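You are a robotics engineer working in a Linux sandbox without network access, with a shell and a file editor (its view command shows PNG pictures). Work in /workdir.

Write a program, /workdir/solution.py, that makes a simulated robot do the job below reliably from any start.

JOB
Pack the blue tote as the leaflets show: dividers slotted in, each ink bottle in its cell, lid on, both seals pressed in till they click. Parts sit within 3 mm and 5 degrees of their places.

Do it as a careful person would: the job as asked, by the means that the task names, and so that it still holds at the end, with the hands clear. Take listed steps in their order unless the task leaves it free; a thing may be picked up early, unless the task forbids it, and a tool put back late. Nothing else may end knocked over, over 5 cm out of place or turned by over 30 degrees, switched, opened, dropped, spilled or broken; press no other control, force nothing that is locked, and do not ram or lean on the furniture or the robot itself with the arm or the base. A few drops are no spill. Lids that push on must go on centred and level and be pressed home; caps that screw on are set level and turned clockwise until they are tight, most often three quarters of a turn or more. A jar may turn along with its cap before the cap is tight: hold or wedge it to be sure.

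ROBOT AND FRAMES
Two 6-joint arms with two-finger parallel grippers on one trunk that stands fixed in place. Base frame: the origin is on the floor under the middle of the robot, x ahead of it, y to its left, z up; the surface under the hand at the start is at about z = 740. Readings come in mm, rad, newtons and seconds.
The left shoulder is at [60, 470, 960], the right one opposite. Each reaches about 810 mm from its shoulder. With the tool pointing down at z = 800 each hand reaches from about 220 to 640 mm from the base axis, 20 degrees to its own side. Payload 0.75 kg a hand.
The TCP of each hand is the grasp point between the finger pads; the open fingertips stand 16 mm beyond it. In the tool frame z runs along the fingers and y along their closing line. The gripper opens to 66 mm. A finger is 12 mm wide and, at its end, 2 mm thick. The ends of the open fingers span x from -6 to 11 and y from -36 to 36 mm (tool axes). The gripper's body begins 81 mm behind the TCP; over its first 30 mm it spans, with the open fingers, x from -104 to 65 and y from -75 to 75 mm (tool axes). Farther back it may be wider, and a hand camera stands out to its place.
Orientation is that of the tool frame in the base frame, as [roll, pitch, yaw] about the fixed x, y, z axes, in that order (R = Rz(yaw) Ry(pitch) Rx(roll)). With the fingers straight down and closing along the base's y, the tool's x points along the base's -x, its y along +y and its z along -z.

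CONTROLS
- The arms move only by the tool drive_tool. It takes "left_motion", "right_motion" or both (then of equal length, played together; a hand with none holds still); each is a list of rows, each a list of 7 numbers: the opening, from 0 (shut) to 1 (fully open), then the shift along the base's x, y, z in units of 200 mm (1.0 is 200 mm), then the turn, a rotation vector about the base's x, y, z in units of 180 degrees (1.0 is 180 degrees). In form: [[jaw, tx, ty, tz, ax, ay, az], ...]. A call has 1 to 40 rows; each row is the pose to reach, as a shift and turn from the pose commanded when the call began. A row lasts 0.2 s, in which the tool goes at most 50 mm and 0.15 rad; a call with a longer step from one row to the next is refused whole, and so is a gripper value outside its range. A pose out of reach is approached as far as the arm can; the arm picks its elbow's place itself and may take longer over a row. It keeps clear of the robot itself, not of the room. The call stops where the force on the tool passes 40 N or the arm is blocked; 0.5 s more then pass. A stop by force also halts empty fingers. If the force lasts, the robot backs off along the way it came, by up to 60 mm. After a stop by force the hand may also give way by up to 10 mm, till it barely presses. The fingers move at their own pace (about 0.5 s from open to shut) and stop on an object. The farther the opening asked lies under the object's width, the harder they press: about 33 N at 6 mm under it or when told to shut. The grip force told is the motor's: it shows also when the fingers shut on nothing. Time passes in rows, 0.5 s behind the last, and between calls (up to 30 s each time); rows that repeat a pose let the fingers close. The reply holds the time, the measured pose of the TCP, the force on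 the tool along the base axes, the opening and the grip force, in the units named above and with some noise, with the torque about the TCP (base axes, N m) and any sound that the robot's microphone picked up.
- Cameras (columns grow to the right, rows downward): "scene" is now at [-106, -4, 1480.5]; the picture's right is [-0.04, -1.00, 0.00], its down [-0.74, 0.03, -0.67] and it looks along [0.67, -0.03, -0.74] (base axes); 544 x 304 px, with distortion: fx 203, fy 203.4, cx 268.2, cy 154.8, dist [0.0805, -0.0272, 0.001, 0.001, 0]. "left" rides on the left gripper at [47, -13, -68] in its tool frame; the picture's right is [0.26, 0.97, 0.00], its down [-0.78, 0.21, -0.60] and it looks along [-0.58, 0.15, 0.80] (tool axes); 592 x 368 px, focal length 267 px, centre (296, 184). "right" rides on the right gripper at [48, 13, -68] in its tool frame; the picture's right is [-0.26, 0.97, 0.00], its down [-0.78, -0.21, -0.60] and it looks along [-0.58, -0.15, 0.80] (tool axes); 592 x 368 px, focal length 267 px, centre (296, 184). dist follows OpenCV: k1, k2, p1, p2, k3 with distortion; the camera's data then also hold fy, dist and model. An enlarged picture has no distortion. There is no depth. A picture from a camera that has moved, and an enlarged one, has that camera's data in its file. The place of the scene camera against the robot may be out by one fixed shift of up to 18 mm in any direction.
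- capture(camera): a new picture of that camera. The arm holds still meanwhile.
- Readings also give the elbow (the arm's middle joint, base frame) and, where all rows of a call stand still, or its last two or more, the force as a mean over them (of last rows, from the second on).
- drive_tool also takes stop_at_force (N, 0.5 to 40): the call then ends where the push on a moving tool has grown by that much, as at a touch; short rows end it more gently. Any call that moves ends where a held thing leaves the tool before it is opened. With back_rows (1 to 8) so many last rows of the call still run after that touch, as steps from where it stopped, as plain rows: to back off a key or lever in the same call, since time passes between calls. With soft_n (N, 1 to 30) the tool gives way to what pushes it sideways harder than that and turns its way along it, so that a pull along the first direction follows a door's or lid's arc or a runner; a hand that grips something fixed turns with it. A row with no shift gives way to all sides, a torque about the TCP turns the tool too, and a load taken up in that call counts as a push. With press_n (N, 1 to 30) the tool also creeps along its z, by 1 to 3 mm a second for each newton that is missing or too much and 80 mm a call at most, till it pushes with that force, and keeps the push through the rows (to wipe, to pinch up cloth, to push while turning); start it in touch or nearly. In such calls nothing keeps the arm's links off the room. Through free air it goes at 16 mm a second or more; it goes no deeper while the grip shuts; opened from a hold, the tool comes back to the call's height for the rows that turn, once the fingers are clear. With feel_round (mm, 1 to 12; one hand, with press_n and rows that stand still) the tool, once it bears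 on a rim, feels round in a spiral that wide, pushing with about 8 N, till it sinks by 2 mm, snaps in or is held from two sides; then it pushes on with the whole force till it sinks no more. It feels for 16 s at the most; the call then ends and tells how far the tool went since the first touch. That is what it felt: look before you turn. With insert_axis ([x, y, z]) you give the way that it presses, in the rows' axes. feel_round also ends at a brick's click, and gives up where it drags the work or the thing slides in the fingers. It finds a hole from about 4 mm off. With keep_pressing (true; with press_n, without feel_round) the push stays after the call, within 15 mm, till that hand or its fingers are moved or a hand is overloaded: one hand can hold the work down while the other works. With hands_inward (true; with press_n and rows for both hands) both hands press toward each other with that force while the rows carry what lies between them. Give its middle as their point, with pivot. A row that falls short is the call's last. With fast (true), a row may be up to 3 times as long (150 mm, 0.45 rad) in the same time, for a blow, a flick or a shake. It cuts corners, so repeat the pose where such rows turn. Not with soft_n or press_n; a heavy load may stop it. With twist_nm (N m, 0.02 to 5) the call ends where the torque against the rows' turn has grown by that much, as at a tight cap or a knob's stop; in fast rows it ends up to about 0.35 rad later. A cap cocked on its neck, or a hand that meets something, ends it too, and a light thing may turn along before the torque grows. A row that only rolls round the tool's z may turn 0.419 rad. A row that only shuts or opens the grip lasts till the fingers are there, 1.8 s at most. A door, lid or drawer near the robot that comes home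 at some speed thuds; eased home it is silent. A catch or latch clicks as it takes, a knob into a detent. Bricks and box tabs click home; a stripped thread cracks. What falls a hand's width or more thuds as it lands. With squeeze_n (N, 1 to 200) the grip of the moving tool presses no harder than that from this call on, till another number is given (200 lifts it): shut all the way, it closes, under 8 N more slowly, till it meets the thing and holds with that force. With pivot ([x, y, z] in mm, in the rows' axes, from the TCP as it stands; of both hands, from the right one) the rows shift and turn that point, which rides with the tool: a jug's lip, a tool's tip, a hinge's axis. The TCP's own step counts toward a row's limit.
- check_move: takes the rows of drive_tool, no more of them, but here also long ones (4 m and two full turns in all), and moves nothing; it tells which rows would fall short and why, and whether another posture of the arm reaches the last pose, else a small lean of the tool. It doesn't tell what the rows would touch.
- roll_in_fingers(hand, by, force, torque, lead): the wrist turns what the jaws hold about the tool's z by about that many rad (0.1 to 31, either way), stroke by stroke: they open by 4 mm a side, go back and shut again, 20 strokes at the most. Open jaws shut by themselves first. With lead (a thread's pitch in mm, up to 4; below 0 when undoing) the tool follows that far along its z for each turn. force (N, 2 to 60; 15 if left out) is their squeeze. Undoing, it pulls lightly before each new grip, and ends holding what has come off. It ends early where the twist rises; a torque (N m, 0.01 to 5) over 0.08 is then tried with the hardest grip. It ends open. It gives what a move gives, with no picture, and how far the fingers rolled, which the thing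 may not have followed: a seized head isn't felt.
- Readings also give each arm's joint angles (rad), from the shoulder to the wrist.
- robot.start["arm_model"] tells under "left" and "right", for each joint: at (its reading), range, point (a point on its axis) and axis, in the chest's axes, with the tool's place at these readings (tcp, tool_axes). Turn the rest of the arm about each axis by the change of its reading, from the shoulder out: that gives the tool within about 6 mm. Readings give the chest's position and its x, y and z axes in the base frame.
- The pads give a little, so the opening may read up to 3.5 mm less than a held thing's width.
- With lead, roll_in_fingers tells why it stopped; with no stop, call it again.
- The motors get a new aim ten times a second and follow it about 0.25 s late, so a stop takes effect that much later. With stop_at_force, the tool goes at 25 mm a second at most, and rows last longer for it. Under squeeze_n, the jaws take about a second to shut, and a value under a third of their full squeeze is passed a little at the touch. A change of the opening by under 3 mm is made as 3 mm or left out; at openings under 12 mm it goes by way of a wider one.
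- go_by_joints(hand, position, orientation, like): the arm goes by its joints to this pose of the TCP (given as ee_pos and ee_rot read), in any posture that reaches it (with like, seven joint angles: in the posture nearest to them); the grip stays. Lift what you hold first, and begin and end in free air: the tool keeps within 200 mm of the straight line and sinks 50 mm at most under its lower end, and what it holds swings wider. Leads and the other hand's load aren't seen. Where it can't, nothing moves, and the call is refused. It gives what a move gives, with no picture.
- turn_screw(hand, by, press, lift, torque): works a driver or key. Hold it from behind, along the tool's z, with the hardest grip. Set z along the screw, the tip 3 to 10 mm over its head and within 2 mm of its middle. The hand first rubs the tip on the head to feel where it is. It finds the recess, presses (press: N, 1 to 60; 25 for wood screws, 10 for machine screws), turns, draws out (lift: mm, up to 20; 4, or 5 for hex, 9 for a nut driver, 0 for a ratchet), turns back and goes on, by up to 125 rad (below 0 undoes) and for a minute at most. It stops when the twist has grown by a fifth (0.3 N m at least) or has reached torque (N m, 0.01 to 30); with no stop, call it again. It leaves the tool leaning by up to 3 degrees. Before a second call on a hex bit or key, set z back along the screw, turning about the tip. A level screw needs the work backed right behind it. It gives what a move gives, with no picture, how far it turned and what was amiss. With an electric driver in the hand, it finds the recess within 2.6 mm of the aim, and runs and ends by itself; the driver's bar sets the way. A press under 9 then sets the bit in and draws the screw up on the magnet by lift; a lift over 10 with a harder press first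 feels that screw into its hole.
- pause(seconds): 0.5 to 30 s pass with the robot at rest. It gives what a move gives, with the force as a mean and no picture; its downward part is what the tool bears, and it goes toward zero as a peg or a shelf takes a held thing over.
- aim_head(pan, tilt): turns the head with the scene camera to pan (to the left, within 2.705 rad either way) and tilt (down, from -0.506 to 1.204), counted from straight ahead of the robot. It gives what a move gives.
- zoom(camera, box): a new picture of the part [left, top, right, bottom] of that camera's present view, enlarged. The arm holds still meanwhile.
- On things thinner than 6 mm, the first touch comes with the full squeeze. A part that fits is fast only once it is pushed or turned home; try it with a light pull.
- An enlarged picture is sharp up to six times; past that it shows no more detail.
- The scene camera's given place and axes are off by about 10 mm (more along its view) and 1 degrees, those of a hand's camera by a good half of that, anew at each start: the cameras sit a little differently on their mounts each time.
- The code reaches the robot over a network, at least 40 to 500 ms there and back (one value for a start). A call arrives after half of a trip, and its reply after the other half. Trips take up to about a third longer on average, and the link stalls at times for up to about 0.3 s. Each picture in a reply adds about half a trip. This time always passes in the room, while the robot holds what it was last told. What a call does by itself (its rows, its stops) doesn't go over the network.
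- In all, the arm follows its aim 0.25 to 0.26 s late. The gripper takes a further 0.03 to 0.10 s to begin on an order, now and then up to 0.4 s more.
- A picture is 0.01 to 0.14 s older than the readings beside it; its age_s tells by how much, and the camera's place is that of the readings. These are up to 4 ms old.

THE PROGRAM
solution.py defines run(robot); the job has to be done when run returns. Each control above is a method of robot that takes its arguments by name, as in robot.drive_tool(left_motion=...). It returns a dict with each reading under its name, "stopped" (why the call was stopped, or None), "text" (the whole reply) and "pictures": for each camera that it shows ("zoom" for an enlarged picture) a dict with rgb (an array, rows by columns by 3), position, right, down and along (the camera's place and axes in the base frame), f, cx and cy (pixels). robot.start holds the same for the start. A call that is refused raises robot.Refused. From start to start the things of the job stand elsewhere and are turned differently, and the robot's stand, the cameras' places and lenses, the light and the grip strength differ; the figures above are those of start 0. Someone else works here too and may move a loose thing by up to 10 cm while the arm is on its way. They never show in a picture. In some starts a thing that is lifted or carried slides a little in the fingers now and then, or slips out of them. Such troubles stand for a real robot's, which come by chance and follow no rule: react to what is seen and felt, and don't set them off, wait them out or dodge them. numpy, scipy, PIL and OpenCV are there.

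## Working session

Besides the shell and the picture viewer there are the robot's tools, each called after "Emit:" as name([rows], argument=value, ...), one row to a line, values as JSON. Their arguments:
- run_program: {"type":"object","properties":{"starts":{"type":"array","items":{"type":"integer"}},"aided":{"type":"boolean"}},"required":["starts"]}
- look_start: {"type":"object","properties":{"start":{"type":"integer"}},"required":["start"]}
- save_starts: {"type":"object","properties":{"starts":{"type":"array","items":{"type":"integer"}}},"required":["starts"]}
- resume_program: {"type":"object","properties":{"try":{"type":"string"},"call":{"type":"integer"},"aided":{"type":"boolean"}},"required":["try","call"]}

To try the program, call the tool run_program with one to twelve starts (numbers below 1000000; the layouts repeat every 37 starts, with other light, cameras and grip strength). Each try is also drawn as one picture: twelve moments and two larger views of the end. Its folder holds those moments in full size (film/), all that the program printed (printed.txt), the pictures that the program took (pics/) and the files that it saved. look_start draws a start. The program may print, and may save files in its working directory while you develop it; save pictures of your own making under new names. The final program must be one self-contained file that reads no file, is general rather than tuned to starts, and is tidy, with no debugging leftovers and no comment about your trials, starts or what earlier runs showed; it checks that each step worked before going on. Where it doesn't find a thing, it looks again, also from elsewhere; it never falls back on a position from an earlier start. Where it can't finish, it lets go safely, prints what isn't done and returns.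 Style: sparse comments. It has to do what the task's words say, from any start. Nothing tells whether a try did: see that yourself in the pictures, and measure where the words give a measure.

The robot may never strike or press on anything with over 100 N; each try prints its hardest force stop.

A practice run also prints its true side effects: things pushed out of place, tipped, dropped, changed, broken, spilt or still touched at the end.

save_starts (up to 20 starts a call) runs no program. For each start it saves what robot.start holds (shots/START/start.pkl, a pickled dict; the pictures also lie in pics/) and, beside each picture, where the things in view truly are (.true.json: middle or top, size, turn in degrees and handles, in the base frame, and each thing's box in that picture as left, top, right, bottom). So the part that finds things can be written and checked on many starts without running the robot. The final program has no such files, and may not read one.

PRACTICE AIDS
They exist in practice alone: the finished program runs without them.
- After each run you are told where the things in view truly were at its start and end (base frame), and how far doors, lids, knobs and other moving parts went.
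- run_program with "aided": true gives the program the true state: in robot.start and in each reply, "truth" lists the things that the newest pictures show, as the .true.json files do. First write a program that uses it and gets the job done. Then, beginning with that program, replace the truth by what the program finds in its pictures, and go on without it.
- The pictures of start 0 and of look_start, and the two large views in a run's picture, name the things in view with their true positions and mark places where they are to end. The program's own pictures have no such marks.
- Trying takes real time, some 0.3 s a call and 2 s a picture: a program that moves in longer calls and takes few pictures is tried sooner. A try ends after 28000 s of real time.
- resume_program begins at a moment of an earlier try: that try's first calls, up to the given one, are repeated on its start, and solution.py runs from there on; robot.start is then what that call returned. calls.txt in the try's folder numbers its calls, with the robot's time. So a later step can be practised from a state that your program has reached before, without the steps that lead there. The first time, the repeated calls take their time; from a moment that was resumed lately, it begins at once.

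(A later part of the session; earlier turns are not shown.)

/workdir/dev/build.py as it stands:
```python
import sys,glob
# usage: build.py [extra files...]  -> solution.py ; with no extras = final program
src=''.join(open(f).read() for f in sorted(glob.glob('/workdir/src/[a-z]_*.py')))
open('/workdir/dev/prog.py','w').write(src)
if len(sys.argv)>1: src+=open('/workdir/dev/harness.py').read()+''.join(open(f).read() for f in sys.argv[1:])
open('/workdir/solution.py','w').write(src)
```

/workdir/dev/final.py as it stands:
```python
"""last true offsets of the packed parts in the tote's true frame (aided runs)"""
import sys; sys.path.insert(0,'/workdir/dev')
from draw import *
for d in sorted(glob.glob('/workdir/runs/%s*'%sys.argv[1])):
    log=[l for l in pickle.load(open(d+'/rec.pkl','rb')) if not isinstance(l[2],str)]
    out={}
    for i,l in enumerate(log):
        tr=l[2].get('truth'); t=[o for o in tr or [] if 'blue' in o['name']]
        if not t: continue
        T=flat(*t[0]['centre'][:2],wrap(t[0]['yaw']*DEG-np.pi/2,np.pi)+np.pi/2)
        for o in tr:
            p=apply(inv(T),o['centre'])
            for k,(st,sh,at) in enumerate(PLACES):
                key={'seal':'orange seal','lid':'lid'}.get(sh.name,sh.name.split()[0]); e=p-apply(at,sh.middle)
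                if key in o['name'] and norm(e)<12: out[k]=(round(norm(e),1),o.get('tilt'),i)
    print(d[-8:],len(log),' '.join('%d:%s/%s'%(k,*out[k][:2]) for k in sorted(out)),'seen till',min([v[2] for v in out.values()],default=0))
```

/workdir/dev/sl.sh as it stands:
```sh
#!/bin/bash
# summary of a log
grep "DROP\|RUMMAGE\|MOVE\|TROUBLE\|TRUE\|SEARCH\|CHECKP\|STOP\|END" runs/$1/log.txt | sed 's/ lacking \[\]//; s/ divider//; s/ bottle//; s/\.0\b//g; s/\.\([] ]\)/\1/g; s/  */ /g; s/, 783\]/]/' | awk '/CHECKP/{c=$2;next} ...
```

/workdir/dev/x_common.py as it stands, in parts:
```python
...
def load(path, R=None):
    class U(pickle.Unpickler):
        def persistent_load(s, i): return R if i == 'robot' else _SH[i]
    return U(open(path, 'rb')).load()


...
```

Emit:
run_program(starts=[498,499,501,503,504,505,506,507,508,509,510,511], aided=true)

```text
start 498: the program ran to its end; ended at 1918 s after 1010 calls; force stops 0; side effects: none; picture: runs/042_start498/film.png
truly, at the start (base frame, mm): blue tote middle [528.0, 57.0, 783.0], turned -85.0 degrees; long divider middle [392.0, 54.0, 774.0], turned -86.0 degrees; short divider middle [350.0, 129.0, 774.0], turned -86.0 degrees; short divider middle [362.0, -26.0, 774.0], turned -86.0 degrees; short divider middle [315.0, 126.0, 774.0], turned -86.0 degrees; red ink bottle middle [330.0, 441.0, 776.0], turned -118.0 degrees; black ink bottle middle [352.0, 311.0, 776.0], turned -109.0 degrees; yellow ink bottle middle [660.0, 162.0, 776.0], turned -16.0 degrees; green ink bottle middle [444.0, 351.0, 776.0], turned -32.0 degrees; green ink bottle middle [523.0, 325.0, 776.0], turned -87.0 degrees; yellow ink bottle middle [627.0, 431.0, 776.0], turned -70.0 degrees; black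 ink bottle middle [667.0, 312.0, 776.0], turned -142.0 degrees; red ink bottle middle [436.0, 269.0, 776.0], turned -3.0 degrees; grey tote lid middle [509.0, -364.0, 757.0], turned 38.0 degrees; orange seal middle [596.0, -172.0, 749.0], turned -136.0 degrees; orange seal middle [311.0, -242.0, 749.0], turned 99.0 degrees
truly, at the end (base frame, mm): blue tote middle [501.0, 55.0, 783.0], turned -91.0 degrees; grey tote lid middle [501.0, 54.0, 837.0], turned 89.0 degrees; orange seal middle [499.0, -92.0, 830.0], turned -77.0 degrees; orange seal middle [503.0, 202.0, 830.0], turned 87.0 degrees; seal holder middle [365.0, -155.0, 751.0], turned -90.0 degrees
trying again: the red bottle is not where it was
undone 0

start 499: the program ran to its end; ended at 1610 s after 1048 calls; force stops 0; side effects: none; picture: runs/042_start499/film.png
truly, at the start (base frame, mm): blue tote middle [481.0, -73.0, 783.0], turned 89.0 degrees; long divider middle [351.0, 36.0, 774.0], turned -96.0 degrees; short divider middle [324.0, 118.0, 774.0], turned -96.0 degrees; short divider middle [306.0, -37.0, 774.0], turned -96.0 degrees; short divider middle [288.0, 122.0, 774.0], turned -96.0 degrees; red ink bottle middle [430.0, 404.0, 776.0], turned 68.0 degrees; black ink bottle middle [447.0, 180.0, 776.0], turned -179.0 degrees; yellow ink bottle middle [611.0, 163.0, 776.0], turned 147.0 degrees; green ink bottle middle [576.0, 456.0, 776.0], turned 137.0 degrees; green ink bottle middle [624.0, 61.0, 776.0], turned -43.0 degrees; yellow ink bottle middle [336.0, 464.0, 776.0], turned -109.0 degrees; black ink bottle middle [444.0, 272.0, 776.0], turned -111.0 degrees; red ink bottle middle [363.0, 272.0, 776.0], turned 174.0 degrees; grey tote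 lid middle [423.0, -426.0, 757.0], turned -22.0 degrees; orange seal middle [239.0, -224.0, 749.0], turned 122.0 degrees; orange seal middle [350.0, -147.0, 749.0], turned -14.0 degrees
truly, at the end (base frame, mm): blue tote middle [465.0, -7.0, 783.0], turned 81.0 degrees; grey tote lid middle [464.0, -8.0, 837.0], turned -99.0 degrees; orange seal middle [488.0, 138.0, 830.0], turned -14.0 degrees; orange seal middle [441.0, -152.0, 830.0], turned -62.0 degrees; seal holder middle [316.0, -230.0, 751.0], turned -89.0 degrees
trying again: the yellow bottle is not where it was
undone 0

start 501: the program ran to its end; ended at 1610 s after 1034 calls; force stops 0; side effects: none; picture: runs/042_start501/film.png
truly, at the start (base frame, mm): blue tote middle [564.0, 1.0, 783.0], turned 75.0 degrees; long divider middle [397.0, -20.0, 774.0], turned -98.0 degrees; short divider middle [372.0, 62.0, 774.0], turned -98.0 degrees; short divider middle [351.0, -92.0, 774.0], turned -98.0 degrees; short divider middle [337.0, 67.0, 774.0], turned -98.0 degrees; red ink bottle middle [661.0, 261.0, 776.0], turned -109.0 degrees; black ink bottle middle [332.0, 283.0, 776.0], turned -60.0 degrees; yellow ink bottle middle [507.0, 253.0, 776.0], turned 168.0 degrees; green ink bottle middle [419.0, 336.0, 776.0], turned -91.0 degrees; green ink bottle middle [466.0, 415.0, 776.0], turned -97.0 degrees; yellow ink bottle middle [428.0, 494.0, 776.0], turned 22.0 degrees; black ink bottle middle [579.0, 344.0, 776.0], turned 4.0 degrees; red ink bottle middle [420.0, 233.0, 776.0], turned 9.0 degrees; grey tote lid middle [438.0, -440.0, 757.0], turned -71.0 degrees; orange seal middle [645.0, -206.0, 749.0], turned -160.0 degrees; orange seal middle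 [470.0, -235.0, 749.0], turned -5.0 degrees
truly, at the end (base frame, mm): blue tote middle [508.0, 85.0, 783.0], turned 83.0 degrees; grey tote lid middle [508.0, 84.0, 837.0], turned -97.0 degrees; orange seal middle [490.0, -61.0, 830.0], turned -81.0 degrees; orange seal middle [526.0, 230.0, 830.0], turned 127.0 degrees; seal holder middle [365.0, -205.0, 751.0], turned -90.0 degrees
undone 0

start 503: the program ran to its end; ended at 1600 s after 990 calls; force stops 0; side effects: none; picture: runs/042_start503/film.png
truly, at the start (base frame, mm): blue tote middle [490.0, -50.0, 783.0], turned -90.0 degrees; long divider middle [351.0, -50.0, 774.0], turned -90.0 degrees; short divider middle [315.0, 28.0, 774.0], turned -90.0 degrees; short divider middle [315.0, -128.0, 774.0], turned -90.0 degrees; short divider middle [279.0, 28.0, 774.0], turned -90.0 degrees; red ink bottle middle [613.0, 150.0, 776.0], turned -125.0 degrees; black ink bottle middle [314.0, 259.0, 776.0], turned -89.0 degrees; yellow ink bottle middle [598.0, 252.0, 776.0], turned -12.0 degrees; green ink bottle middle [482.0, 204.0, 776.0], turned -96.0 degrees; green ink bottle middle [499.0, 371.0, 776.0], turned -81.0 degrees; yellow ink bottle middle [281.0, 389.0, 776.0], turned 3.0 degrees; black ink bottle middle [336.0, 161.0, 776.0], turned 129.0 degrees; red ink bottle middle [421.0, 375.0, 776.0], turned 101.0 degrees; grey tote lid middle [531.0, -427.0, 757.0], turned 77.0 degrees; orange seal middle [390.0, -213.0, 749.0], turned 102.0 degrees; orange seal middle [268.0, -359.0, 749.0], turned -59.0 degrees
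truly, at the end (base frame, mm): blue tote middle [462.0, 18.0, 783.0], turned -81.0 degrees; long divider middle [462.0, 18.0, 770.0], turned -81.0 degrees; red ink bottle middle [509.0, -73.0, 780.0], turned -131.0 degrees; green ink bottle middle [444.0, -82.0, 780.0], turned -57.0 degrees; grey tote lid middle [462.0, 18.0, 837.0], turned -82.0 degrees; orange seal middle [440.0, 164.0, 830.0], turned -123.0 degrees; orange seal middle [484.0, -127.0, 830.0], turned -65.0 degrees; seal holder middle [315.0, -255.0, 751.0], turned -90.0 degrees
trying again: the yellow bottle is not where it was
undone 0

start 504: the program ran to its end; ended at 1653 s after 897 calls; force stops 0; side effects: none; picture: runs/042_start504/film.png
truly, at the start (base frame, mm): blue tote middle [496.0, 72.0, 783.0], turned 90.0 degrees; long divider middle [373.0, 55.0, 774.0], turned -89.0 degrees; short divider middle [336.0, 132.0, 774.0], turned -89.0 degrees; short divider middle [339.0, -24.0, 774.0], turned -89.0 degrees; short divider middle [300.0, 131.0, 774.0], turned -89.0 degrees; red ink bottle middle [621.0, 143.0, 776.0], turned 22.0 degrees; black ink bottle middle [321.0, 376.0, 776.0], turned 35.0 degrees; yellow ink bottle middle [599.0, 346.0, 776.0], turned 91.0 degrees; green ink bottle middle [454.0, 406.0, 776.0], turned -133.0 degrees; green ink bottle middle [520.0, 313.0, 776.0], turned -71.0 degrees; yellow ink bottle middle [340.0, 489.0, 776.0], turned -129.0 degrees; black ink bottle middle [558.0, 442.0, 776.0], turned 126.0 degrees; red ink bottle middle [419.0, 289.0, 776.0], turned -109.0 degrees; grey tote lid middle [448.0, -290.0, 757.0], turned -2.0 degrees; orange seal middle [476.0, -153.0, 749.0], turned 116.0 degrees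; orange seal middle [604.0, -163.0, 749.0], turned -122.0 degrees
truly, at the end (base frame, mm): blue tote middle [477.0, 93.0, 783.0], turned 89.0 degrees; grey tote lid middle [476.0, 93.0, 837.0], turned 89.0 degrees; orange seal middle [479.0, 240.0, 830.0], turned 38.0 degrees; orange seal middle [474.0, -54.0, 830.0], turned 165.0 degrees; seal holder middle [315.0, -155.0, 751.0], turned -90.0 degrees
undone 0

start 505: the program ran to its end; ended at 2069 s after 1124 calls; force stops 0; side effects: none; picture: runs/042_start505/film.png
truly, at the start (base frame, mm): blue tote middle [560.0, -27.0, 783.0], turned -88.0 degrees; long divider middle [406.0, -54.0, 774.0], turned -100.0 degrees; short divider middle [384.0, 29.0, 774.0], turned -100.0 degrees; short divider middle [356.0, -124.0, 774.0], turned -100.0 degrees; short divider middle [349.0, 36.0, 774.0], turned -100.0 degrees; red ink bottle middle [468.0, 355.0, 776.0], turned -165.0 degrees; black ink bottle middle [383.0, 189.0, 776.0], turned -44.0 degrees; yellow ink bottle middle [681.0, 61.0, 776.0], turned -3.0 degrees; green ink bottle middle [332.0, 319.0, 776.0], turned 101.0 degrees; green ink bottle middle [526.0, 185.0, 776.0], turned -90.0 degrees; yellow ink bottle middle [546.0, 365.0, 776.0], turned -169.0 degrees; black ink bottle middle [641.0, 225.0, 776.0], turned 104.0 degrees; red ink bottle middle [515.0, 271.0, 776.0], turned -69.0 degrees; grey tote lid middle [492.0, -408.0, 757.0], turned -1.0 degrees; orange seal middle [465.0, -257.0, 749.0], turned -68.0 degrees; orange seal middle [292.0, -317.0, 749.0], turned 117.0 degrees
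truly, at the end (base frame, mm): blue tote middle [528.0, 61.0, 783.0], turned -98.0 degrees; grey tote lid middle [527.0, 60.0, 837.0], turned -98.0 degrees; orange seal middle [508.0, -85.0, 830.0], turned -81.0 degrees; orange seal middle [547.0, 207.0, 830.0], turned 64.0 degrees; seal holder middle [365.0, -255.0, 751.0], turned -90.0 degrees
undone 0

start 506: the program ran to its end; ended at 2113 s after 1313 calls; force stops 0; side effects: none; picture: runs/042_start506/film.png
truly, at the start (base frame, mm): blue tote middle [563.0, -55.0, 783.0], turned -92.0 degrees; long divider middle [438.0, -57.0, 774.0], turned -91.0 degrees; short divider middle [403.0, 22.0, 774.0], turned -91.0 degrees; short divider middle [401.0, -134.0, 774.0], turned -91.0 degrees; short divider middle [367.0, 22.0, 774.0], turned -91.0 degrees; red ink bottle middle [659.0, 157.0, 776.0], turned -11.0 degrees; black ink bottle middle [575.0, 204.0, 776.0], turned 156.0 degrees; yellow ink bottle middle [725.0, 244.0, 776.0], turned -110.0 degrees; green ink bottle middle [383.0, 186.0, 776.0], turned 2.0 degrees; green ink bottle middle [656.0, 340.0, 776.0], turned -46.0 degrees; yellow ink bottle middle [385.0, 360.0, 776.0], turned -110.0 degrees; black ink bottle middle [526.0, 336.0, 776.0], turned 83.0 degrees; red ink bottle middle [472.0, 189.0, 776.0], turned 27.0 degrees; grey tote lid middle [574.0, -503.0, 757.0], turned -125.0 degrees; orange seal middle [566.0, -265.0, 749.0], turned -31.0 degrees; orange seal middle [390.0, -355.0, 749.0], turned -95.0 degrees
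truly, at the end (base frame, mm): blue tote middle [537.0, -79.0, 783.0], turned -90.0 degrees; long divider middle [538.0, -80.0, 770.0], turned -90.0 degrees; short divider middle [538.0, -15.0, 770.0], turned 180.0 degrees; green ink bottle middle [571.0, 16.0, 780.0], turned -68.0 degrees; yellow ink bottle middle [571.0, -49.0, 780.0], turned -36.0 degrees; red ink bottle middle [505.0, 16.0, 780.0], turned -48.0 degrees; grey tote lid middle [537.0, -80.0, 837.0], turned -91.0 degrees; orange seal middle [536.0, -226.0, 830.0], turned -97.0 degrees; orange seal middle [538.0, 68.0, 830.0], turned -162.0 degrees; seal holder middle [415.0, -255.0, 751.0], turned -90.0 degrees
undone 0

start 507: the program ran to its end; ended at 2651 s after 1314 calls; force stops 0; side effects: none; picture: runs/042_start507/film.png
truly, at the start (base frame, mm): blue tote middle [576.0, -44.0, 783.0], turned 97.0 degrees; long divider middle [445.0, 18.0, 774.0], turned -91.0 degrees; short divider middle [411.0, 97.0, 774.0], turned -91.0 degrees; short divider middle [407.0, -59.0, 774.0], turned -91.0 degrees; short divider middle [375.0, 98.0, 774.0], turned -91.0 degrees; red ink bottle middle [594.0, 362.0, 776.0], turned 73.0 degrees; black ink bottle middle [489.0, 327.0, 776.0], turned 143.0 degrees; yellow ink bottle middle [646.0, 185.0, 776.0], turned 48.0 degrees; green ink bottle middle [408.0, 226.0, 776.0], turned -151.0 degrees; green ink bottle middle [702.0, 287.0, 776.0], turned 15.0 degrees; yellow ink bottle middle [514.0, 173.0, 776.0], turned 101.0 degrees; black ink bottle middle [681.0, 444.0, 776.0], turned -11.0 degrees; red ink bottle middle [556.0, 450.0, 776.0], turned 157.0 degrees; grey tote lid middle [572.0, -414.0, 757.0], turned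 -2.0 degrees; orange seal middle [412.0, -239.0, 749.0], turned -30.0 degrees; orange seal middle [353.0, -360.0, 749.0], turned 170.0 degrees
truly, at the end (base frame, mm): blue tote middle [542.0, -124.0, 783.0], turned 90.0 degrees; short divider middle [543.0, -60.0, 770.0], turned 180.0 degrees; yellow ink bottle middle [575.0, -93.0, 780.0], turned -14.0 degrees; green ink bottle middle [574.0, -28.0, 780.0], turned 12.0 degrees; grey tote lid middle [542.0, -124.0, 837.0], turned 90.0 degrees; orange seal middle [542.0, -271.0, 830.0], turned -84.0 degrees; orange seal middle [543.0, 23.0, 830.0], turned -166.0 degrees; seal holder middle [408.0, -203.0, 751.0], turned -55.0 degrees
undone 0

start 508: the program ran to its end; ended at 1576 s after 1013 calls; force stops 0; side effects: none; picture: runs/042_start508/film.png
truly, at the start (base frame, mm): blue tote middle [516.0, 33.0, 783.0], turned -85.0 degrees; long divider middle [401.0, 50.0, 774.0], turned -90.0 degrees; short divider middle [365.0, 128.0, 774.0], turned -90.0 degrees; short divider middle [365.0, -28.0, 774.0], turned -90.0 degrees; short divider middle [329.0, 128.0, 774.0], turned -90.0 degrees; red ink bottle middle [484.0, 487.0, 776.0], turned -59.0 degrees; black ink bottle middle [377.0, 269.0, 776.0], turned 24.0 degrees; yellow ink bottle middle [511.0, 391.0, 776.0], turned -66.0 degrees; green ink bottle middle [634.0, 476.0, 776.0], turned -127.0 degrees; green ink bottle middle [383.0, 452.0, 776.0], turned 139.0 degrees; yellow ink bottle middle [422.0, 361.0, 776.0], turned 49.0 degrees; black ink bottle middle [662.0, 94.0, 776.0], turned -56.0 degrees; red ink bottle middle [526.0, 303.0, 776.0], turned -68.0 degrees; grey tote lid middle [525.0, -394.0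, 757.0], turned 50.0 degrees; orange seal middle [565.0, -175.0, 749.0], turned 14.0 degrees; orange seal middle [400.0, -130.0, 749.0], turned -10.0 degrees
truly, at the end (base frame, mm): blue tote middle [516.0, -19.0, 783.0], turned -83.0 degrees; grey tote lid middle [515.0, -20.0, 837.0], turned 97.0 degrees; orange seal middle [534.0, -165.0, 830.0], turned -48.0 degrees; orange seal middle [497.0, 127.0, 830.0], turned -153.0 degrees; seal holder middle [375.0, -171.0, 751.0], turned -91.0 degrees
undone 0

start 509: the program ran to its end; ended at 1892 s after 1115 calls; force stops 0; side effects: none; picture: runs/042_start509/film.png
truly, at the start (base frame, mm): blue tote middle [516.0, -155.0, 783.0], turned -89.0 degrees; long divider middle [401.0, -150.0, 774.0], turned -90.0 degrees; short divider middle [365.0, -72.0, 774.0], turned -90.0 degrees; short divider middle [365.0, -228.0, 774.0], turned -90.0 degrees; short divider middle [329.0, -72.0, 774.0], turned -90.0 degrees; red ink bottle middle [697.0, 166.0, 776.0], turned -85.0 degrees; black ink bottle middle [328.0, 98.0, 776.0], turned 174.0 degrees; yellow ink bottle middle [590.0, 87.0, 776.0], turned -128.0 degrees; green ink bottle middle [513.0, 306.0, 776.0], turned 173.0 degrees; green ink bottle middle [439.0, 88.0, 776.0], turned -44.0 degrees; yellow ink bottle middle [327.0, 246.0, 776.0], turned -16.0 degrees; black ink bottle middle [444.0, 221.0, 776.0], turned -172.0 degrees; red ink bottle middle [640.0, -175.0, 776.0], turned 25.0 degrees; grey tote lid middle [477.0, -593.0, 757.0], turned 21.0 degrees; orange seal middle [284.0, -30.0, 749.0], turned -58.0 degrees; seal holder middle [365.0, -355.0, 751.0], turned -90.0 degrees
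truly, at the end (base frame, mm): blue tote middle [498.0, 2.0, 783.0], turned -82.0 degrees; grey tote lid middle [497.0, 1.0, 837.0], turned -82.0 degrees; orange seal middle [478.0, 147.0, 830.0], turned 55.0 degrees; orange seal middle [517.0, -144.0, 830.0], turned -82.0 degrees; seal holder middle [365.0, -355.0, 751.0], turned -90.0 degrees; divider rack middle [364.0, -150.0, 751.0], turned -90.0 degrees
undone 0

start 510: the program ran to its end; ended at 1779 s after 1138 calls; force stops 0; side effects: none; picture: runs/042_start510/film.png
truly, at the start (base frame, mm): blue tote middle [513.0, -46.0, 783.0], turned -94.0 degrees; long divider middle [401.0, -50.0, 774.0], turned -90.0 degrees; short divider middle [365.0, 28.0, 774.0], turned -90.0 degrees; short divider middle [365.0, -128.0, 774.0], turned -90.0 degrees; short divider middle [329.0, 28.0, 774.0], turned -90.0 degrees; red ink bottle middle [414.0, 282.0, 776.0], turned -73.0 degrees; black ink bottle middle [610.0, 208.0, 776.0], turned -153.0 degrees; yellow ink bottle middle [522.0, 216.0, 776.0], turned 105.0 degrees; green ink bottle middle [376.0, 411.0, 776.0], turned -180.0 degrees; green ink bottle middle [602.0, 337.0, 776.0], turned -32.0 degrees; yellow ink bottle middle [375.0, 197.0, 776.0], turned 174.0 degrees; black ink bottle middle [659.0, 89.0, 776.0], turned 25.0 degrees; red ink bottle middle [485.0, 365.0, 776.0], turned -80.0 degrees; grey tote lid middle [491.0, -498.0, 757.0], turned -110.0 degrees; orange seal middle [290.0, -177.0, 749.0], turned 106.0 degrees; orange seal middle [475.0, -287.0, 749.0], turned 50.0 degrees
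truly, at the end (base frame, mm): blue tote middle [507.0, 1.0, 783.0], turned -90.0 degrees; grey tote lid middle [508.0, 2.0, 837.0], turned 90.0 degrees; orange seal middle [508.0, -146.0, 830.0], turned -73.0 degrees; orange seal middle [506.0, 148.0, 830.0], turned 71.0 degrees; seal holder middle [365.0, -255.0, 751.0], turned -90.0 degrees
trying again: the red bottle is not where it was
undone 0

start 511: the program ran to its end; ended at 1663 s after 998 calls; force stops 0; side effects: none; picture: runs/042_start511/film.png
truly, at the start (base frame, mm): blue tote middle [563.0, -69.0, 783.0], turned -94.0 degrees; long divider middle [382.0, -56.0, 774.0], turned -86.0 degrees; short divider middle [341.0, 19.0, 774.0], turned -86.0 degrees; short divider middle [352.0, -136.0, 774.0], turned -86.0 degrees; short divider middle [305.0, 17.0, 774.0], turned -86.0 degrees; red ink bottle middle [449.0, 182.0, 776.0], turned 84.0 degrees; black ink bottle middle [333.0, 180.0, 776.0], turned 90.0 degrees; yellow ink bottle middle [495.0, 285.0, 776.0], turned -110.0 degrees; green ink bottle middle [370.0, 264.0, 776.0], turned 13.0 degrees; green ink bottle middle [503.0, 388.0, 776.0], turned -94.0 degrees; yellow ink bottle middle [376.0, 373.0, 776.0], turned -53.0 degrees; black ink bottle middle [653.0, 275.0, 776.0], turned -122.0 degrees; red ink bottle middle [587.0, 195.0, 776.0], turned -9.0 degrees; grey tote lid middle [479.0, -464.0, 757.0], turned -7.0 degrees; orange seal middle [582.0, -320.0, 749.0], turned -11.0 degrees; orange seal middle [446.0, -54.0, 749.0], turned 31.0 degrees
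truly, at the end (base frame, mm): blue tote middle [475.0, 82.0, 783.0], turned -90.0 degrees; grey tote lid middle [475.0, 82.0, 837.0], turned -90.0 degrees; orange seal middle [475.0, 229.0, 830.0], turned 161.0 degrees; orange seal middle [476.0, -65.0, 830.0], turned 151.0 degrees; seal holder middle [365.0, -255.0, 751.0], turned -90.0 degrees
undone 0
```

```bash
cd /workdir && python dev/build.py && python dev/final.py 042; cat > dev/bystanders.py <<'EOF'
"""when the holder and the rack moved (aided runs)"""
import sys,glob,pickle,numpy as np
for d in sorted(glob.glob('/workdir/runs/%s*'%sys.argv[1])):
    log=[l for l in pickle.load(open(d+'/rec.pkl','rb')) if not isinstance(l[2],str)]
    for key in ('holder','rack'):
        last=None; out=[]
        for i,l in enumerate(log):
            for o in l[2].get('truth') or []:
                if key in o['name']:
                    v=np.r_[o['centre'][:2],o['yaw']]
                    if last is None or np.abs(v-last).max()>2.5: out.append((i+1,v.astype(int).tolist())); last=v
        if len(out)>1: print(d[-12:],key,out)
EOF
for r in 037 038 040 041 042; do python dev/bystanders.py $r; done; dev/sl.sh 042_start507
```

```text
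start498 1010 0:0.0/0 1:0.0/0 2:0.1/0 3:1.1/0 4:0.4/0 5:1.2/0 6:0.5/0 7:0.5/0 8:0.6/0 9:0.5/0 10:0.4/0 11:1.1/0 12:1.0/0 13:0.6/0 14:0.6/0 seen till 839
start499 1048 0:0.0/0 1:0.0/0 2:0.2/0 3:0.2/0 4:1.2/0 5:0.9/0 6:1.2/0 7:0.6/0 8:2.0/0 9:1.0/0 10:1.1/0 11:1.2/0 12:1.4/0 13:0.2/0 14:1.0/0 seen till 877
start501 1034 0:1.0/0 1:1.0/0 2:0.5/0 3:0.6/0 4:0.4/0 5:1.3/0 6:0.9/0 7:0.9/0 8:0.9/0 9:1.5/0 10:1.7/0 11:1.5/0 12:1.0/0 13:0.9/0 14:0.1/0 seen till 884
start503 990 0:0.0/0 1:0.0/0 2:1.0/0 3:0.2/0 4:0.5/0 5:1.1/0 6:0.4/0 7:0.4/0 8:0.6/0 9:0.6/0 10:0.9/0 11:0.9/0 12:0.0/0 13:1.3/0 14:1.0/0 seen till 828
start504 897 0:1.4/0 1:0.0/0 2:0.1/0 3:1.3/0 4:0.4/0 5:1.0/0 6:1.6/0 7:1.1/0 8:1.5/0 9:1.2/0 10:1.1/0 11:0.4/0 12:1.0/0 13:0.6/0 14:0.4/0 seen till 751
start505 1124 0:0.0/0 1:1.0/0 2:1.3/0 3:0.5/0 4:1.0/0 5:1.3/0 6:1.2/0 7:0.9/0 8:1.4/0 9:0.9/0 10:1.6/0 11:1.5/0 12:1.4/0 13:1.5/0 14:0.6/0 seen till 984
start506 1313 0:1.4/0 1:0.0/0 2:1.0/0 3:0.0/0 4:2.1/0 5:1.6/0 6:2.5/0 7:0.6/0 8:1.2/0 9:1.5/0 10:2.9/0 11:1.6/0 12:1.0/0 13:1.0/0 14:1.0/0 seen till 1211
start507 1314 0:1.0/0 1:1.0/0 2:1.0/0 3:1.0/0 4:0.8/0 5:0.8/0 6:1.2/0 7:1.8/0 8:1.8/0 9:0.6/0 10:1.6/0 11:2.6/0 12:0.0/0 13:1.0/0 14:0.0/0 seen till 1204
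start508 1013 0:0.0/0 1:0.0/0 2:0.4/0 3:0.4/0 4:0.7/0 5:0.5/0 6:1.0/0 7:0.7/0 8:0.5/0 9:1.4/0 10:0.4/0 11:1.8/0 12:1.4/0 13:1.1/0 14:0.1/0 seen till 813
start509 1115 0:1.4/0 1:0.0/0 2:1.0/0 3:0.6/0 4:1.3/0 5:1.6/0 6:1.3/0 7:0.5/0 8:0.5/0 9:0.7/0 10:1.1/0 11:0.5/0 12:1.4/0 13:0.7/0 14:1.5/0 seen till 968
start510 1138 0:0.0/0 1:0.0/0 2:1.5/0 3:0.1/0 4:1.5/0 5:2.4/0 6:1.8/0 7:2.6/0 8:0.6/0 9:0.6/0 10:1.0/0 11:2.3/0 12:1.4/0 13:1.0/0 14:1.0/0 seen till 995
start511 998 0:1.0/0 1:1.0/0 2:1.0/0 3:1.0/0 4:1.6/0 5:1.6/0 6:2.7/0 7:1.2/0 8:1.8/0 9:1.5/0 10:2.1/0 11:1.6/0 12:0.0/0 13:0.0/0 14:1.0/0 seen till 863

43 MOVE right tote [573 -41]->[ 550 -180] place None cost 0.5 tilt 17,18 cpu 23 => [ 2 -6 -0] tilt 0 yaw 0 tote [552, -186] 89
96 MOVE right long [442 21]->[ 548 -183] place 0 cost 1 tilt 17,17 cpu 1 => [ 1 -1 0] tilt 0 yaw 0 tote [552, -186] 89
149 MOVE right short [403 -58]->[ 549 -247] place 3 cost 0.1 tilt 8,8 cpu 2 => [0 0 0] tilt 0 yaw 0 tote [553, -186] 90
204 MOVE right short [372 101]->[ 549 -183] place 1 cost 2.8 tilt 18,17 cpu 2 => [0 0 0] tilt 0 yaw -1 tote [553, -186] 90
256 MOVE right short [407 98]->[ 550 -119] place 2 cost 3.5 tilt 18,17 cpu 2 => [-1 -2 0] tilt 0 yaw 0 tote [553, -185] 90
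316 MOVE right tote [ 550 -182]->[540 -40] place None cost 0.3 tilt 8,9 cpu 4 => [ 3 -4 0] tilt 0 yaw 0 tote [543, -44] 90
349 MOVE left red [591 366]->[507 56] place 11 cost 2.2 tilt 31,30 cpu 1 => [-0.5 -0.5 -0.3] tilt 0 yaw 29 tote [543, -44] 90
409 MOVE left black [678 449]->[507 -9] place 9 cost 2.4 tilt 31,30 cpu 2 => [-0 0.5 -0.3] tilt 0 yaw -26 tote [543, -44] 90
467 MOVE left green [405 230]->[572 56] place 4 cost 2.9 tilt 31,31 cpu 2 => [-0.5 -0.5 -0.3] tilt 0 yaw -16 tote [543, -44] 90
519 MOVE left yellow [644 189]->[572 -9] place 6 cost 3 tilt 40,39 cpu 1 => [ 1 -0.5 -0.3] tilt 0 yaw 17 tote [543, -44] 90
570 MOVE left yellow [512 177]->[430 220] place None cost 4.3 tilt 0,0 cpu 3 => [ 3 -3 -0.3] tilt 0 yaw 11 tote [543, -44] 90
604 MOVE left tote [539 -41]->[550 160] place None cost 0.4 tilt 26,27 cpu 3 => [ 4 -1 0] tilt 0 yaw 0 tote [554, 159] 90
637 MOVE left yellow [430 221]->[519 131] place 7 cost 0.2 tilt 17,16 cpu 1 => [ 0 -1.5 -0.3] tilt 0 yaw 27 tote [554, 159] 90
683 MOVE left black [486 331]->[584 131] place 8 cost 0.5 tilt 24,23 cpu 2 => [ 1 -0.5 -0.3] tilt 0 yaw -22 tote [554, 159] 90
736 MOVE left red [553 454]->[584 67] place 10 cost 1.1 tilt 31,30 cpu 2 => [ 1.5 -0.5 -0.3] tilt 0 yaw -38 tote [554, 159] 90
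792 MOVE left green [700 291]->[519 66] place 5 cost 2.2 tilt 31,30 cpu 2 => [-0.5 -0.5 -0.3] tilt 0 yaw 15 tote [554, 159] 90
850 TROUBLE audit green True
850 TROUBLE audit black True
850 MOVE left green [584 258]->[583 260] place 4 cost 0.8 tilt 16,16 cpu 3 => [ 0.5 0.5 -0.3] tilt 0 yaw -1 tote [554, 159] 90
909 MOVE left black [519 192]->[518 195] place 9 cost 1.1 tilt 23,24 cpu 1 => [ 0 0.5 -0.3] tilt 0 yaw -10 tote [554, 159] 90
960 MOVE left tote [551 163]->[ 540 -120] place None cost 3.8 tilt 35,36 cpu 6 => [ 3 -4 0] tilt 0 yaw 0 tote [543, -124] 90
997 TROUBLE audit green True
997 TROUBLE audit green True
997 TROUBLE audit yellow True
997 MOVE right yellow [574 -90]->[572 -89] place 6 cost 1.3 tilt 30,30 cpu 4 => [-1 -0.5 -0.3] tilt 0 yaw -14 tote [542, -124] 90
1050 MOVE right green [ 507 -220]->[ 506 -217] place 5 cost 1.6 tilt 8,8 cpu 1 => [ 0.5 -0.5 -0.3] tilt 0 yaw -1 tote [542, -124] 90
1107 MOVE right green [575 -24]->[572 -24] place 4 cost 2.9 tilt 39,39 cpu 1 => [-0.5 -0.5 -0.3] tilt 0 yaw 12 tote [542, -124] 90
1161 MOVE right lid [ 570 -411]->[ 539 -121] place 12 cost 0.7 tilt 18,17 cpu 4 => [0 0 0] tilt 0 yaw 0 tote [542, -124] 90
1206 MOVE right seal [ 415 -221]->[ 538 -268] place 14 cost 1.8 tilt 29,59 cpu 1 => [0 0 0] tilt 0 yaw 6 tote [542, -124] 90
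1259 MOVE right seal [ 366 -360]->[539 26] place 13 cost 3.1 tilt 30,59 cpu 1 => [ 0 -1 0] tilt 0 yaw 14 tote [542, -124] 90
1259 END 0 2650.2 cpu 143.167904161
```

```bash
cd /workdir && python - <<'EOF'
import pickle
for s in ('507','508','499'):
    log=[l for l in pickle.load(open('runs/042_start%s/rec.pkl'%s,'rb')) if not isinstance(l[2],str)]
    print([(i,o['centre'],o['yaw']) for i,l in enumerate(log) for o in l[2].get('truth') or [] if 'holder' in o['name']][0])
EOF
for s in 506 510 511; do dev/sl.sh 042_start$s | grep -v "long\|short" | cut -c1-125; n=$(grep -n "MOVE .* lid" runs/042_start$s/log.txt | head -1 | cut -d: -f1); sed -n "$((n-16)),$((n-1))p" runs/042_start$s/log.txt | awk 'NR%2==1' | cut -c1-130; done
```

```text
(1205, [408.0, -203.0, 751.0], -55.0)
(40, [375.0, -171.0, 751.0], -91.0)
(878, [316.0, -230.0, 751.0], -89.0)

44 MOVE right seal [ 554 -258]->[ 425 -368] place None cost 8.2 tilt 20,4 cpu 22 => [1 2 0] tilt 91 yaw -2 tote [563, -55] -9
90 MOVE right tote [564 -56]->[ 550 -180] place None cost 0.2 tilt 8,9 cpu 3 => [-0 -2 0] tilt 0 yaw 0 tote [550, -182] -82
335 MOVE right tote [ 554 -182]->[540 20] place None cost 0.5 tilt 17,18 cpu 3 => [-2 1 0] tilt 0 yaw 0 tote [538, 21] -90
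369 MOVE left black [528 336]->[507 52] place 9 cost 0.4 tilt 24,23 cpu 2 => [-0 -1.5 -0.3] tilt 0 yaw -7 tote [538, 21] -90
425 MOVE left yellow [387 359]->[572 52] place 6 cost 1.1 tilt 30,30 cpu 2 => [ 1 -0.5 -0.3] tilt 0 yaw -35 tote [538, 21] -9
478 MOVE left red [475 189]->[507 117] place 11 cost 1.3 tilt 17,17 cpu 2 => [ 0.5 -0.5 -0.3] tilt 0 yaw 42 tote [538, 21] -9
536 MOVE left green [385 186]->[572 117] place 4 cost 1.5 tilt 17,16 cpu 2 => [-0.5 -0.5 -0.3] tilt 0 yaw -6 tote [538, 21] -
594 MOVE left black [578 203]->[572 -12] place 8 cost 2 tilt 40,39 cpu 1 => [-0 1.5 -0.3] tilt 0 yaw 21 tote [538, 21] -90
642 MOVE left red [662 156]->[572 -76] place 10 cost 6.8 tilt 55,54 cpu 2 => [ 0.5 -0.5 -0.3] tilt 0 yaw -11 tote [538, 21] -
696 MOVE left yellow [729 244]->[650 240] place None cost 8.3 tilt 40,40 cpu 2 => [-1 1 -0.3] tilt 0 yaw -5 tote [538, 21] -9
731 MOVE left yellow [652 241]->[507 -12] place 7 cost 2.5 tilt 31,30 cpu 1 => [ 0 1.5 -0.3] tilt 0 yaw -5 tote [538, 21] -90
786 MOVE left tote [539 20]->[540 180] place None cost 0.1 tilt 8,9 cpu 1 => [-2 4 0] tilt 0 yaw 0 tote [538, 184] -89
817 MOVE left green [659 340]->[509 87] place 5 cost 0.7 tilt 17,16 cpu 1 => [ 1 -0.8 -0.3] tilt 0 yaw 28 tote [538, 184] -89
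862 TROUBLE audit green True
862 TROUBLE audit yellow True
862 TROUBLE audit red True
862 TROUBLE audit black True
862 MOVE left black [509 213]->[508 215] place 9 cost 0.3 tilt 0,0 cpu 4 => [ 0.5 -2.1 -0.3] tilt 0 yaw -7 tote [538, 184] -8
911 MOVE left green [575 278]->[572 280] place 4 cost 0.8 tilt 16,16 cpu 2 => [-0.1 -0.2 -0.3] tilt 0 yaw 22 tote [538, 184] 
966 MOVE left yellow [507 149]->[508 151] place 7 cost 0.8 tilt 17,17 cpu 1 => [ 0.6 0.1 -0.3] tilt 0 yaw -20 tote [538, 184]
1017 MOVE left red [575 85]->[574 88] place 10 cost 0.8 tilt 30,30 cpu 1 => [-0.1 0.2 -0.3] tilt 0 yaw -13 tote [538, 184] -8
1073 MOVE left tote [541 184]->[540 -80] place None cost 2.1 tilt 26,27 cpu 6 => [-2 1 -0] tilt 0 yaw 0 tote [538, -79] -91
1107 TROUBLE audit black True
1107 MOVE right black [ 570 -115]->[ 571 -112] place 8 cost 0.8 tilt 30,30 cpu 5 => [ 1.6 -0 -0.3] tilt 0 yaw 36 tote [538, -
1163 MOVE right lid [ 575 -504]->[539 -80] place 12 cost 1.1 tilt 27,26 cpu 3 => [0 1 0] tilt 0 yaw -1 tote [538, -79] -90
1213 MOVE right seal [ 428 -367]->[ 537 -227] place 14 cost 1.3 tilt 30,60 cpu 0 => [-0 -0.6 0 ] tilt 0 yaw -6 tote [538, -79
1263 MOVE right seal [ 393 -340]->[540 67] place 13 cost 2.5 tilt 30,59 cpu 0 => [ 0 -1 0] tilt 0 yaw 18 tote [537, -79] -90
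1263 END 0 2112.5 cpu 141.470860174
   fit403 green  s+l+r n[60, 45, 64] s0.89 d[-1.  -0.5  0.4 -0.   0.1  0. ] sd[0.1 0.1 0.1 0.2 0.2 0.2]
   fit405 green  s+l+r n[41, 57, 64] s0.97 d[-1.3  1.6  0.3 -0.   0.   0. ] sd[0.1 0.1 0.1 0.2 0.2 0.2]
   fit407 yellow s+l+r n[40, 59, 71] s0.98 d[-0.6  0.1  0.4 -0.1 -0.  -0. ] sd[0.1 0.1 0.1 0.2 0.2 0.2]
   fit409 yellow s+l+r n[74, 64, 68] s0.98 d[ 1.3  1.6  0.6 -0.  -0.   0. ] sd[0.1 0.1 0.1 0.2 0.2 0.2]
   fit411 red bo s+l+r n[58, 56, 64] s0.90 d[ 0.1  2.   0.5 -0.1  0.   0. ] sd[0.1 0.1 0.1 0.2 0.2 0.2]
   fit413 red bo s+l+r n[40, 41, 59] s0.95 d[-1.1  0.8  0.2 -0.   0.   0. ] sd[0.1 0.1 0.1 0.2 0.2 0.2]
   fit415 black  s+l+r n[57, 50, 66] s0.84 d[-0.7 -0.5  0.3 -0.  -0.1  0. ] sd[0.1 0.1 0.1 0.2 0.2 0.2]
   fit417 black  s+l+r n[42, 49, 59] s0.84 d[-1.4  0.4  0.2 -0.   0.1  0. ] sd[0.1 0.1 0.1 0.2 0.2 0.2]

292 MOVE left yellow [525 215]->[530 280] place None cost 4.4 tilt 0,0 cpu 3 => [-2 1 -0.3] tilt 0 yaw 34 tote [515, -48] -94
321 MOVE left tote [516 -50]->[510 60] place None cost 0.4 tilt 18,18 cpu 2 => [0 5 0] tilt 0 yaw 0 tote [510, 65] -90
352 MOVE left red [488 365]->[478 160] place 11 cost 0.3 tilt 0,0 cpu 1
352 TROUBLE the red is not where it was
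366 MOVE left red [417 281]->[478 160] place 11 cost 0.3 tilt 0,0 cpu 3 => [ 0.5 2.5 -0.3] tilt 0 yaw 2 tote [510, 65] -90
416 MOVE left yellow [531 280]->[543 96] place 6 cost 0.3 tilt 24,23 cpu 2 => [ 0 0.5 -0.3] tilt 0 yaw 0 tote [510, 65] -90
474 MOVE left black [614 207]->[478 96] place 9 cost 0.3 tilt 24,23 cpu 2 => [ 1 2.5 -0.3] tilt 0 yaw 13 tote [510, 65] -90
530 MOVE left green [606 337]->[543 160] place 4 cost 0.5 tilt 17,16 cpu 2 => [ 0.5 1.5 -0.3] tilt 0 yaw 17 tote [510, 65] -9
587 MOVE left yellow [378 196]->[479 32] place 7 cost 0.5 tilt 24,23 cpu 2 => [-0 -0.5 -0.3] tilt 0 yaw -5 tote [510, 65] -90
642 MOVE left red [539 386]->[544 -33] place 10 cost 1.9 tilt 40,39 cpu 1 => [-0.5 0.5 -0.3] tilt 0 yaw -35 tote [510, 65] -9
695 MOVE left green [379 411]->[479 -33] place 5 cost 2.8 tilt 30,30 cpu 1 => [-0.5 -0.5 -0.3] tilt 0 yaw 15 tote [510, 65] -
752 MOVE right tote [511 64]->[510 0] place None cost 0.4 tilt 17,18 cpu 2 => [-3 1 0] tilt 0 yaw 0 tote [507, 1] -90
785 MOVE left black [662 88]->[541 -32] place 8 cost 6.5 tilt 39,39 cpu 1 => [ 0 0.5 -0.3] tilt 0 yaw -35 tote [507, 1] -90
837 TROUBLE audit red True
837 TROUBLE audit black True
837 MOVE left black [474 35]->[475 31] place 9 cost 1.7 tilt 16,16 cpu 4 => [-0 -0.5 -0.3] tilt 0 yaw -3 tote [507, 1] -90
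900 MOVE left red [475 99]->[475 96] place 11 cost 2.5 tilt 17,16 cpu 1 => [ 0.5 2.5 -0.3] tilt 0 yaw 0 tote [507, 1] -90
952 MOVE right lid [ 492 -499]->[508 -0] place 12 cost 1.5 tilt 35,36 cpu 3 => [1 0 0] tilt 0 yaw 0 tote [507, 1] -90
997 MOVE right seal [ 295 -193]->[ 509 -147] place 14 cost 2 tilt 15,75 cpu 1 => [0 1.6 0 ] tilt 0 yaw 17 tote [507, 1] -89
1050 MOVE right seal [ 466 -301]->[336 151] place None cost 8 tilt 29,30 cpu 1 => [-1.2 0.8 0 ] tilt 91 yaw 9 tote [507, 1] -
1087 MOVE left seal [335 150]->[508 148] place 13 cost 1.3 tilt 30,59 cpu 1 => [0 1 0] tilt 0 yaw -19 tote [507, 1] -90
1087 END 0 1779.2 cpu 122.776071534
   fit322 green  s+l+r n[43, 57, 52] s0.97 d[-1.3 -0.2  0.5  0.1 -0.   0. ] sd[0.1 0.1 0.1 0.2 0.2 0.2]
   fit324 green  s+l+r n[67, 52, 58] s0.91 d[ 0.7 -1.1  0.5  0.   0.   0. ] sd[0.1 0.1 0.1 0.2 0.2 0.2]
   fit326 yellow s+l+r n[42, 61, 64] s0.98 d[-0.2 -1.8  0.5 -0.   0.   0. ] sd[0.1 0.1 0.1 0.2 0.2 0.2]
   fit328 yellow s+l+r n[75, 63, 67] s0.99 d[-0.1 -1.6  0.6 -0.   0.   0. ] sd[0.1 0.1 0.1 0.2 0.2 0.2]
   fit330 red bo s+l+r n[39, 49, 59] s0.97 d[ 1.8 -0.7  0.4  0.   0.1  0. ] sd[0.1 0.1 0.1 0.2 0.2 0.2]
   fit332 black  s+l+r n[39, 55, 53] s0.85 d[-0.5 -0.3  0.6  0.   0.   0. ] sd[0.1 0.1 0.1 0.2 0.2 0.2]
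   fit334 black  s+l+r n[56, 59, 53] s0.83 d[ 0.6 -0.6  0.4 -0.  -0.1  0. ] sd[0.1 0.1 0.1 0.2 0.2 0.2]
   fit336 red bo s+l+r n[62, 62, 54] s0.91 d[ 0.9  0.2  0.6 -0.  -0.   0. ] sd[0.1 0.1 0.1 0.2 0.2 0.2]

45 MOVE right tote [565 -74]->[ 550 -140] place None cost 0.2 tilt 8,8 cpu 23 => [-1 2 0] tilt 0 yaw 0 tote [549, -138] -90
93 MOVE right PUSH seal [435 -65] by [-13 83 0] cpu 2 => [-25.3 65.7 -1.4] tilt 91 yaw -43 tote [549, -138] -90
341 MOVE left red [455 179]->[450 340] place None cost 4.3 tilt 0,0 cpu 2 => [-7 4 -0.3] tilt 0 yaw 9 tote [548, -138] -90
370 MOVE right seal [415 -5]->[ 374 -304] place None cost 7.9 tilt 29,29 cpu 2 => [1.2 2.8 0 ] tilt 91 yaw -43 tote [548, -13
400 MOVE right tote [ 550 -143]->[480 80] place None cost 1 tilt 17,18 cpu 2 => [-4 3 0] tilt 0 yaw 0 tote [476, 83] -90
435 MOVE left black [339 178]->[447 111] place 9 cost 0 tilt 9,8 cpu 1 => [ 0 2.5 -0.3] tilt 0 yaw 14 tote [476, 83] -90
481 MOVE left red [450 341]->[448 176] place 11 cost 0 tilt 8,9 cpu 2 => [-1.5 -0.5 -0.3] tilt 0 yaw -21 tote [476, 83] -90
524 MOVE left yellow [501 281]->[512 111] place 6 cost 0.1 tilt 17,16 cpu 2 => [-1 -1.5 -0.3] tilt 0 yaw -20 tote [476, 83] -
574 MOVE left green [376 261]->[513 175] place 4 cost 0.2 tilt 8,8 cpu 2 => [-0.5 1.5 -0.3] tilt 0 yaw -2 tote [476, 83] -90
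623 MOVE left yellow [383 370]->[447 47] place 7 cost 0.2 tilt 17,16 cpu 2 => [ 0 0.5 -0.3] tilt 0 yaw -23 tote [476, 83] -90
663 MOVE left black [660 270]->[512 47] place 8 cost 0.5 tilt 31,30 cpu 1 => [-1 -0.5 -0.3] tilt 0 yaw 28 tote [476, 83] -90
715 MOVE left red [593 190]->[512 -18] place 10 cost 1.3 tilt 31,30 cpu 1 => [-1.5 -0.5 -0.3] tilt 0 yaw -39 tote [476, 83] -
765 MOVE left green [511 384]->[447 -17] place 5 cost 1.4 tilt 17,16 cpu 2 => [-0.5 0.5 -0.3] tilt 0 yaw -19 tote [476, 83] -
815 MOVE right lid [ 480 -469]->[480 79] place 12 cost 3.9 tilt 36,35 cpu 4 => [-1 1 0] tilt 0 yaw 0 tote [476, 83] -90
865 MOVE right seal [ 376 -305]->[478 -69] place 14 cost 1.2 tilt 30,60 cpu 1 => [ 0 -1 0] tilt 0 yaw -29 tote [475, 83] -90
913 MOVE right seal [ 567 -323]->[478 -39] place None cost 10.1 tilt 29,29 cpu 1 => [-6.3 5 0.3] tilt 91 yaw -5 tote [475, 83
944 MOVE left seal [476 -38]->[480 225] place 13 cost 3.1 tilt 30,59 cpu 1 => [0 0 0] tilt 0 yaw -19 tote [475, 82] -90
944 END 0 1662.9 cpu 114.832363862
   fit257 green  s+l+r n[63, 62, 59] s0.97 d[-0.4  0.1  0.5 -0.   0.   0. ] sd[0.1 0.1 0.1 0.2 0.2 0.2]
   fit259 green  s+l+r n[47, 62, 41] s0.97 d[ 0.1  0.6  0.3 -0.1  0.1  0. ] sd[0.1 0.1 0.1 0.2 0.2 0.2]
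   fit261 yellow s+l+r n[70, 72, 64] s0.98 d[-2.   0.5  0.5  0.   0.   0. ] sd[0.1 0.1 0.1 0.2 0.2 0.2]
   fit263 yellow s+l+r n[48, 66, 61] s0.99 d[0.1 0.  0.4 0.  0.  0. ] sd[0.1 0.1 0.1 0.2 0.2 0.2]
   fit265 red bo s+l+r n[48, 65, 56] s0.98 d[-1.2  0.4  0.3  0.   0.   0. ] sd[0.1 0.1 0.1 0.2 0.2 0.2]
   fit267 red bo s+l+r n[65, 63, 45] s0.91 d[-1.2  0.5  0.5 -0.   0.   0. ] sd[0.1 0.1 0.1 0.2 0.2 0.2]
   fit269 black  s+l+r n[45, 62, 52] s0.91 d[ 1.2 -0.5  0.1  0.1  0.1  0. ] sd[0.1 0.1 0.1 0.2 0.2 0.2]
   fit271 black  s+l+r n[59, 57, 55] s0.82 d[-1.  -0.3  0.4  0.  -0.1  0. ] sd[0.1 0.1 0.1 0.2 0.2 0.2]
```

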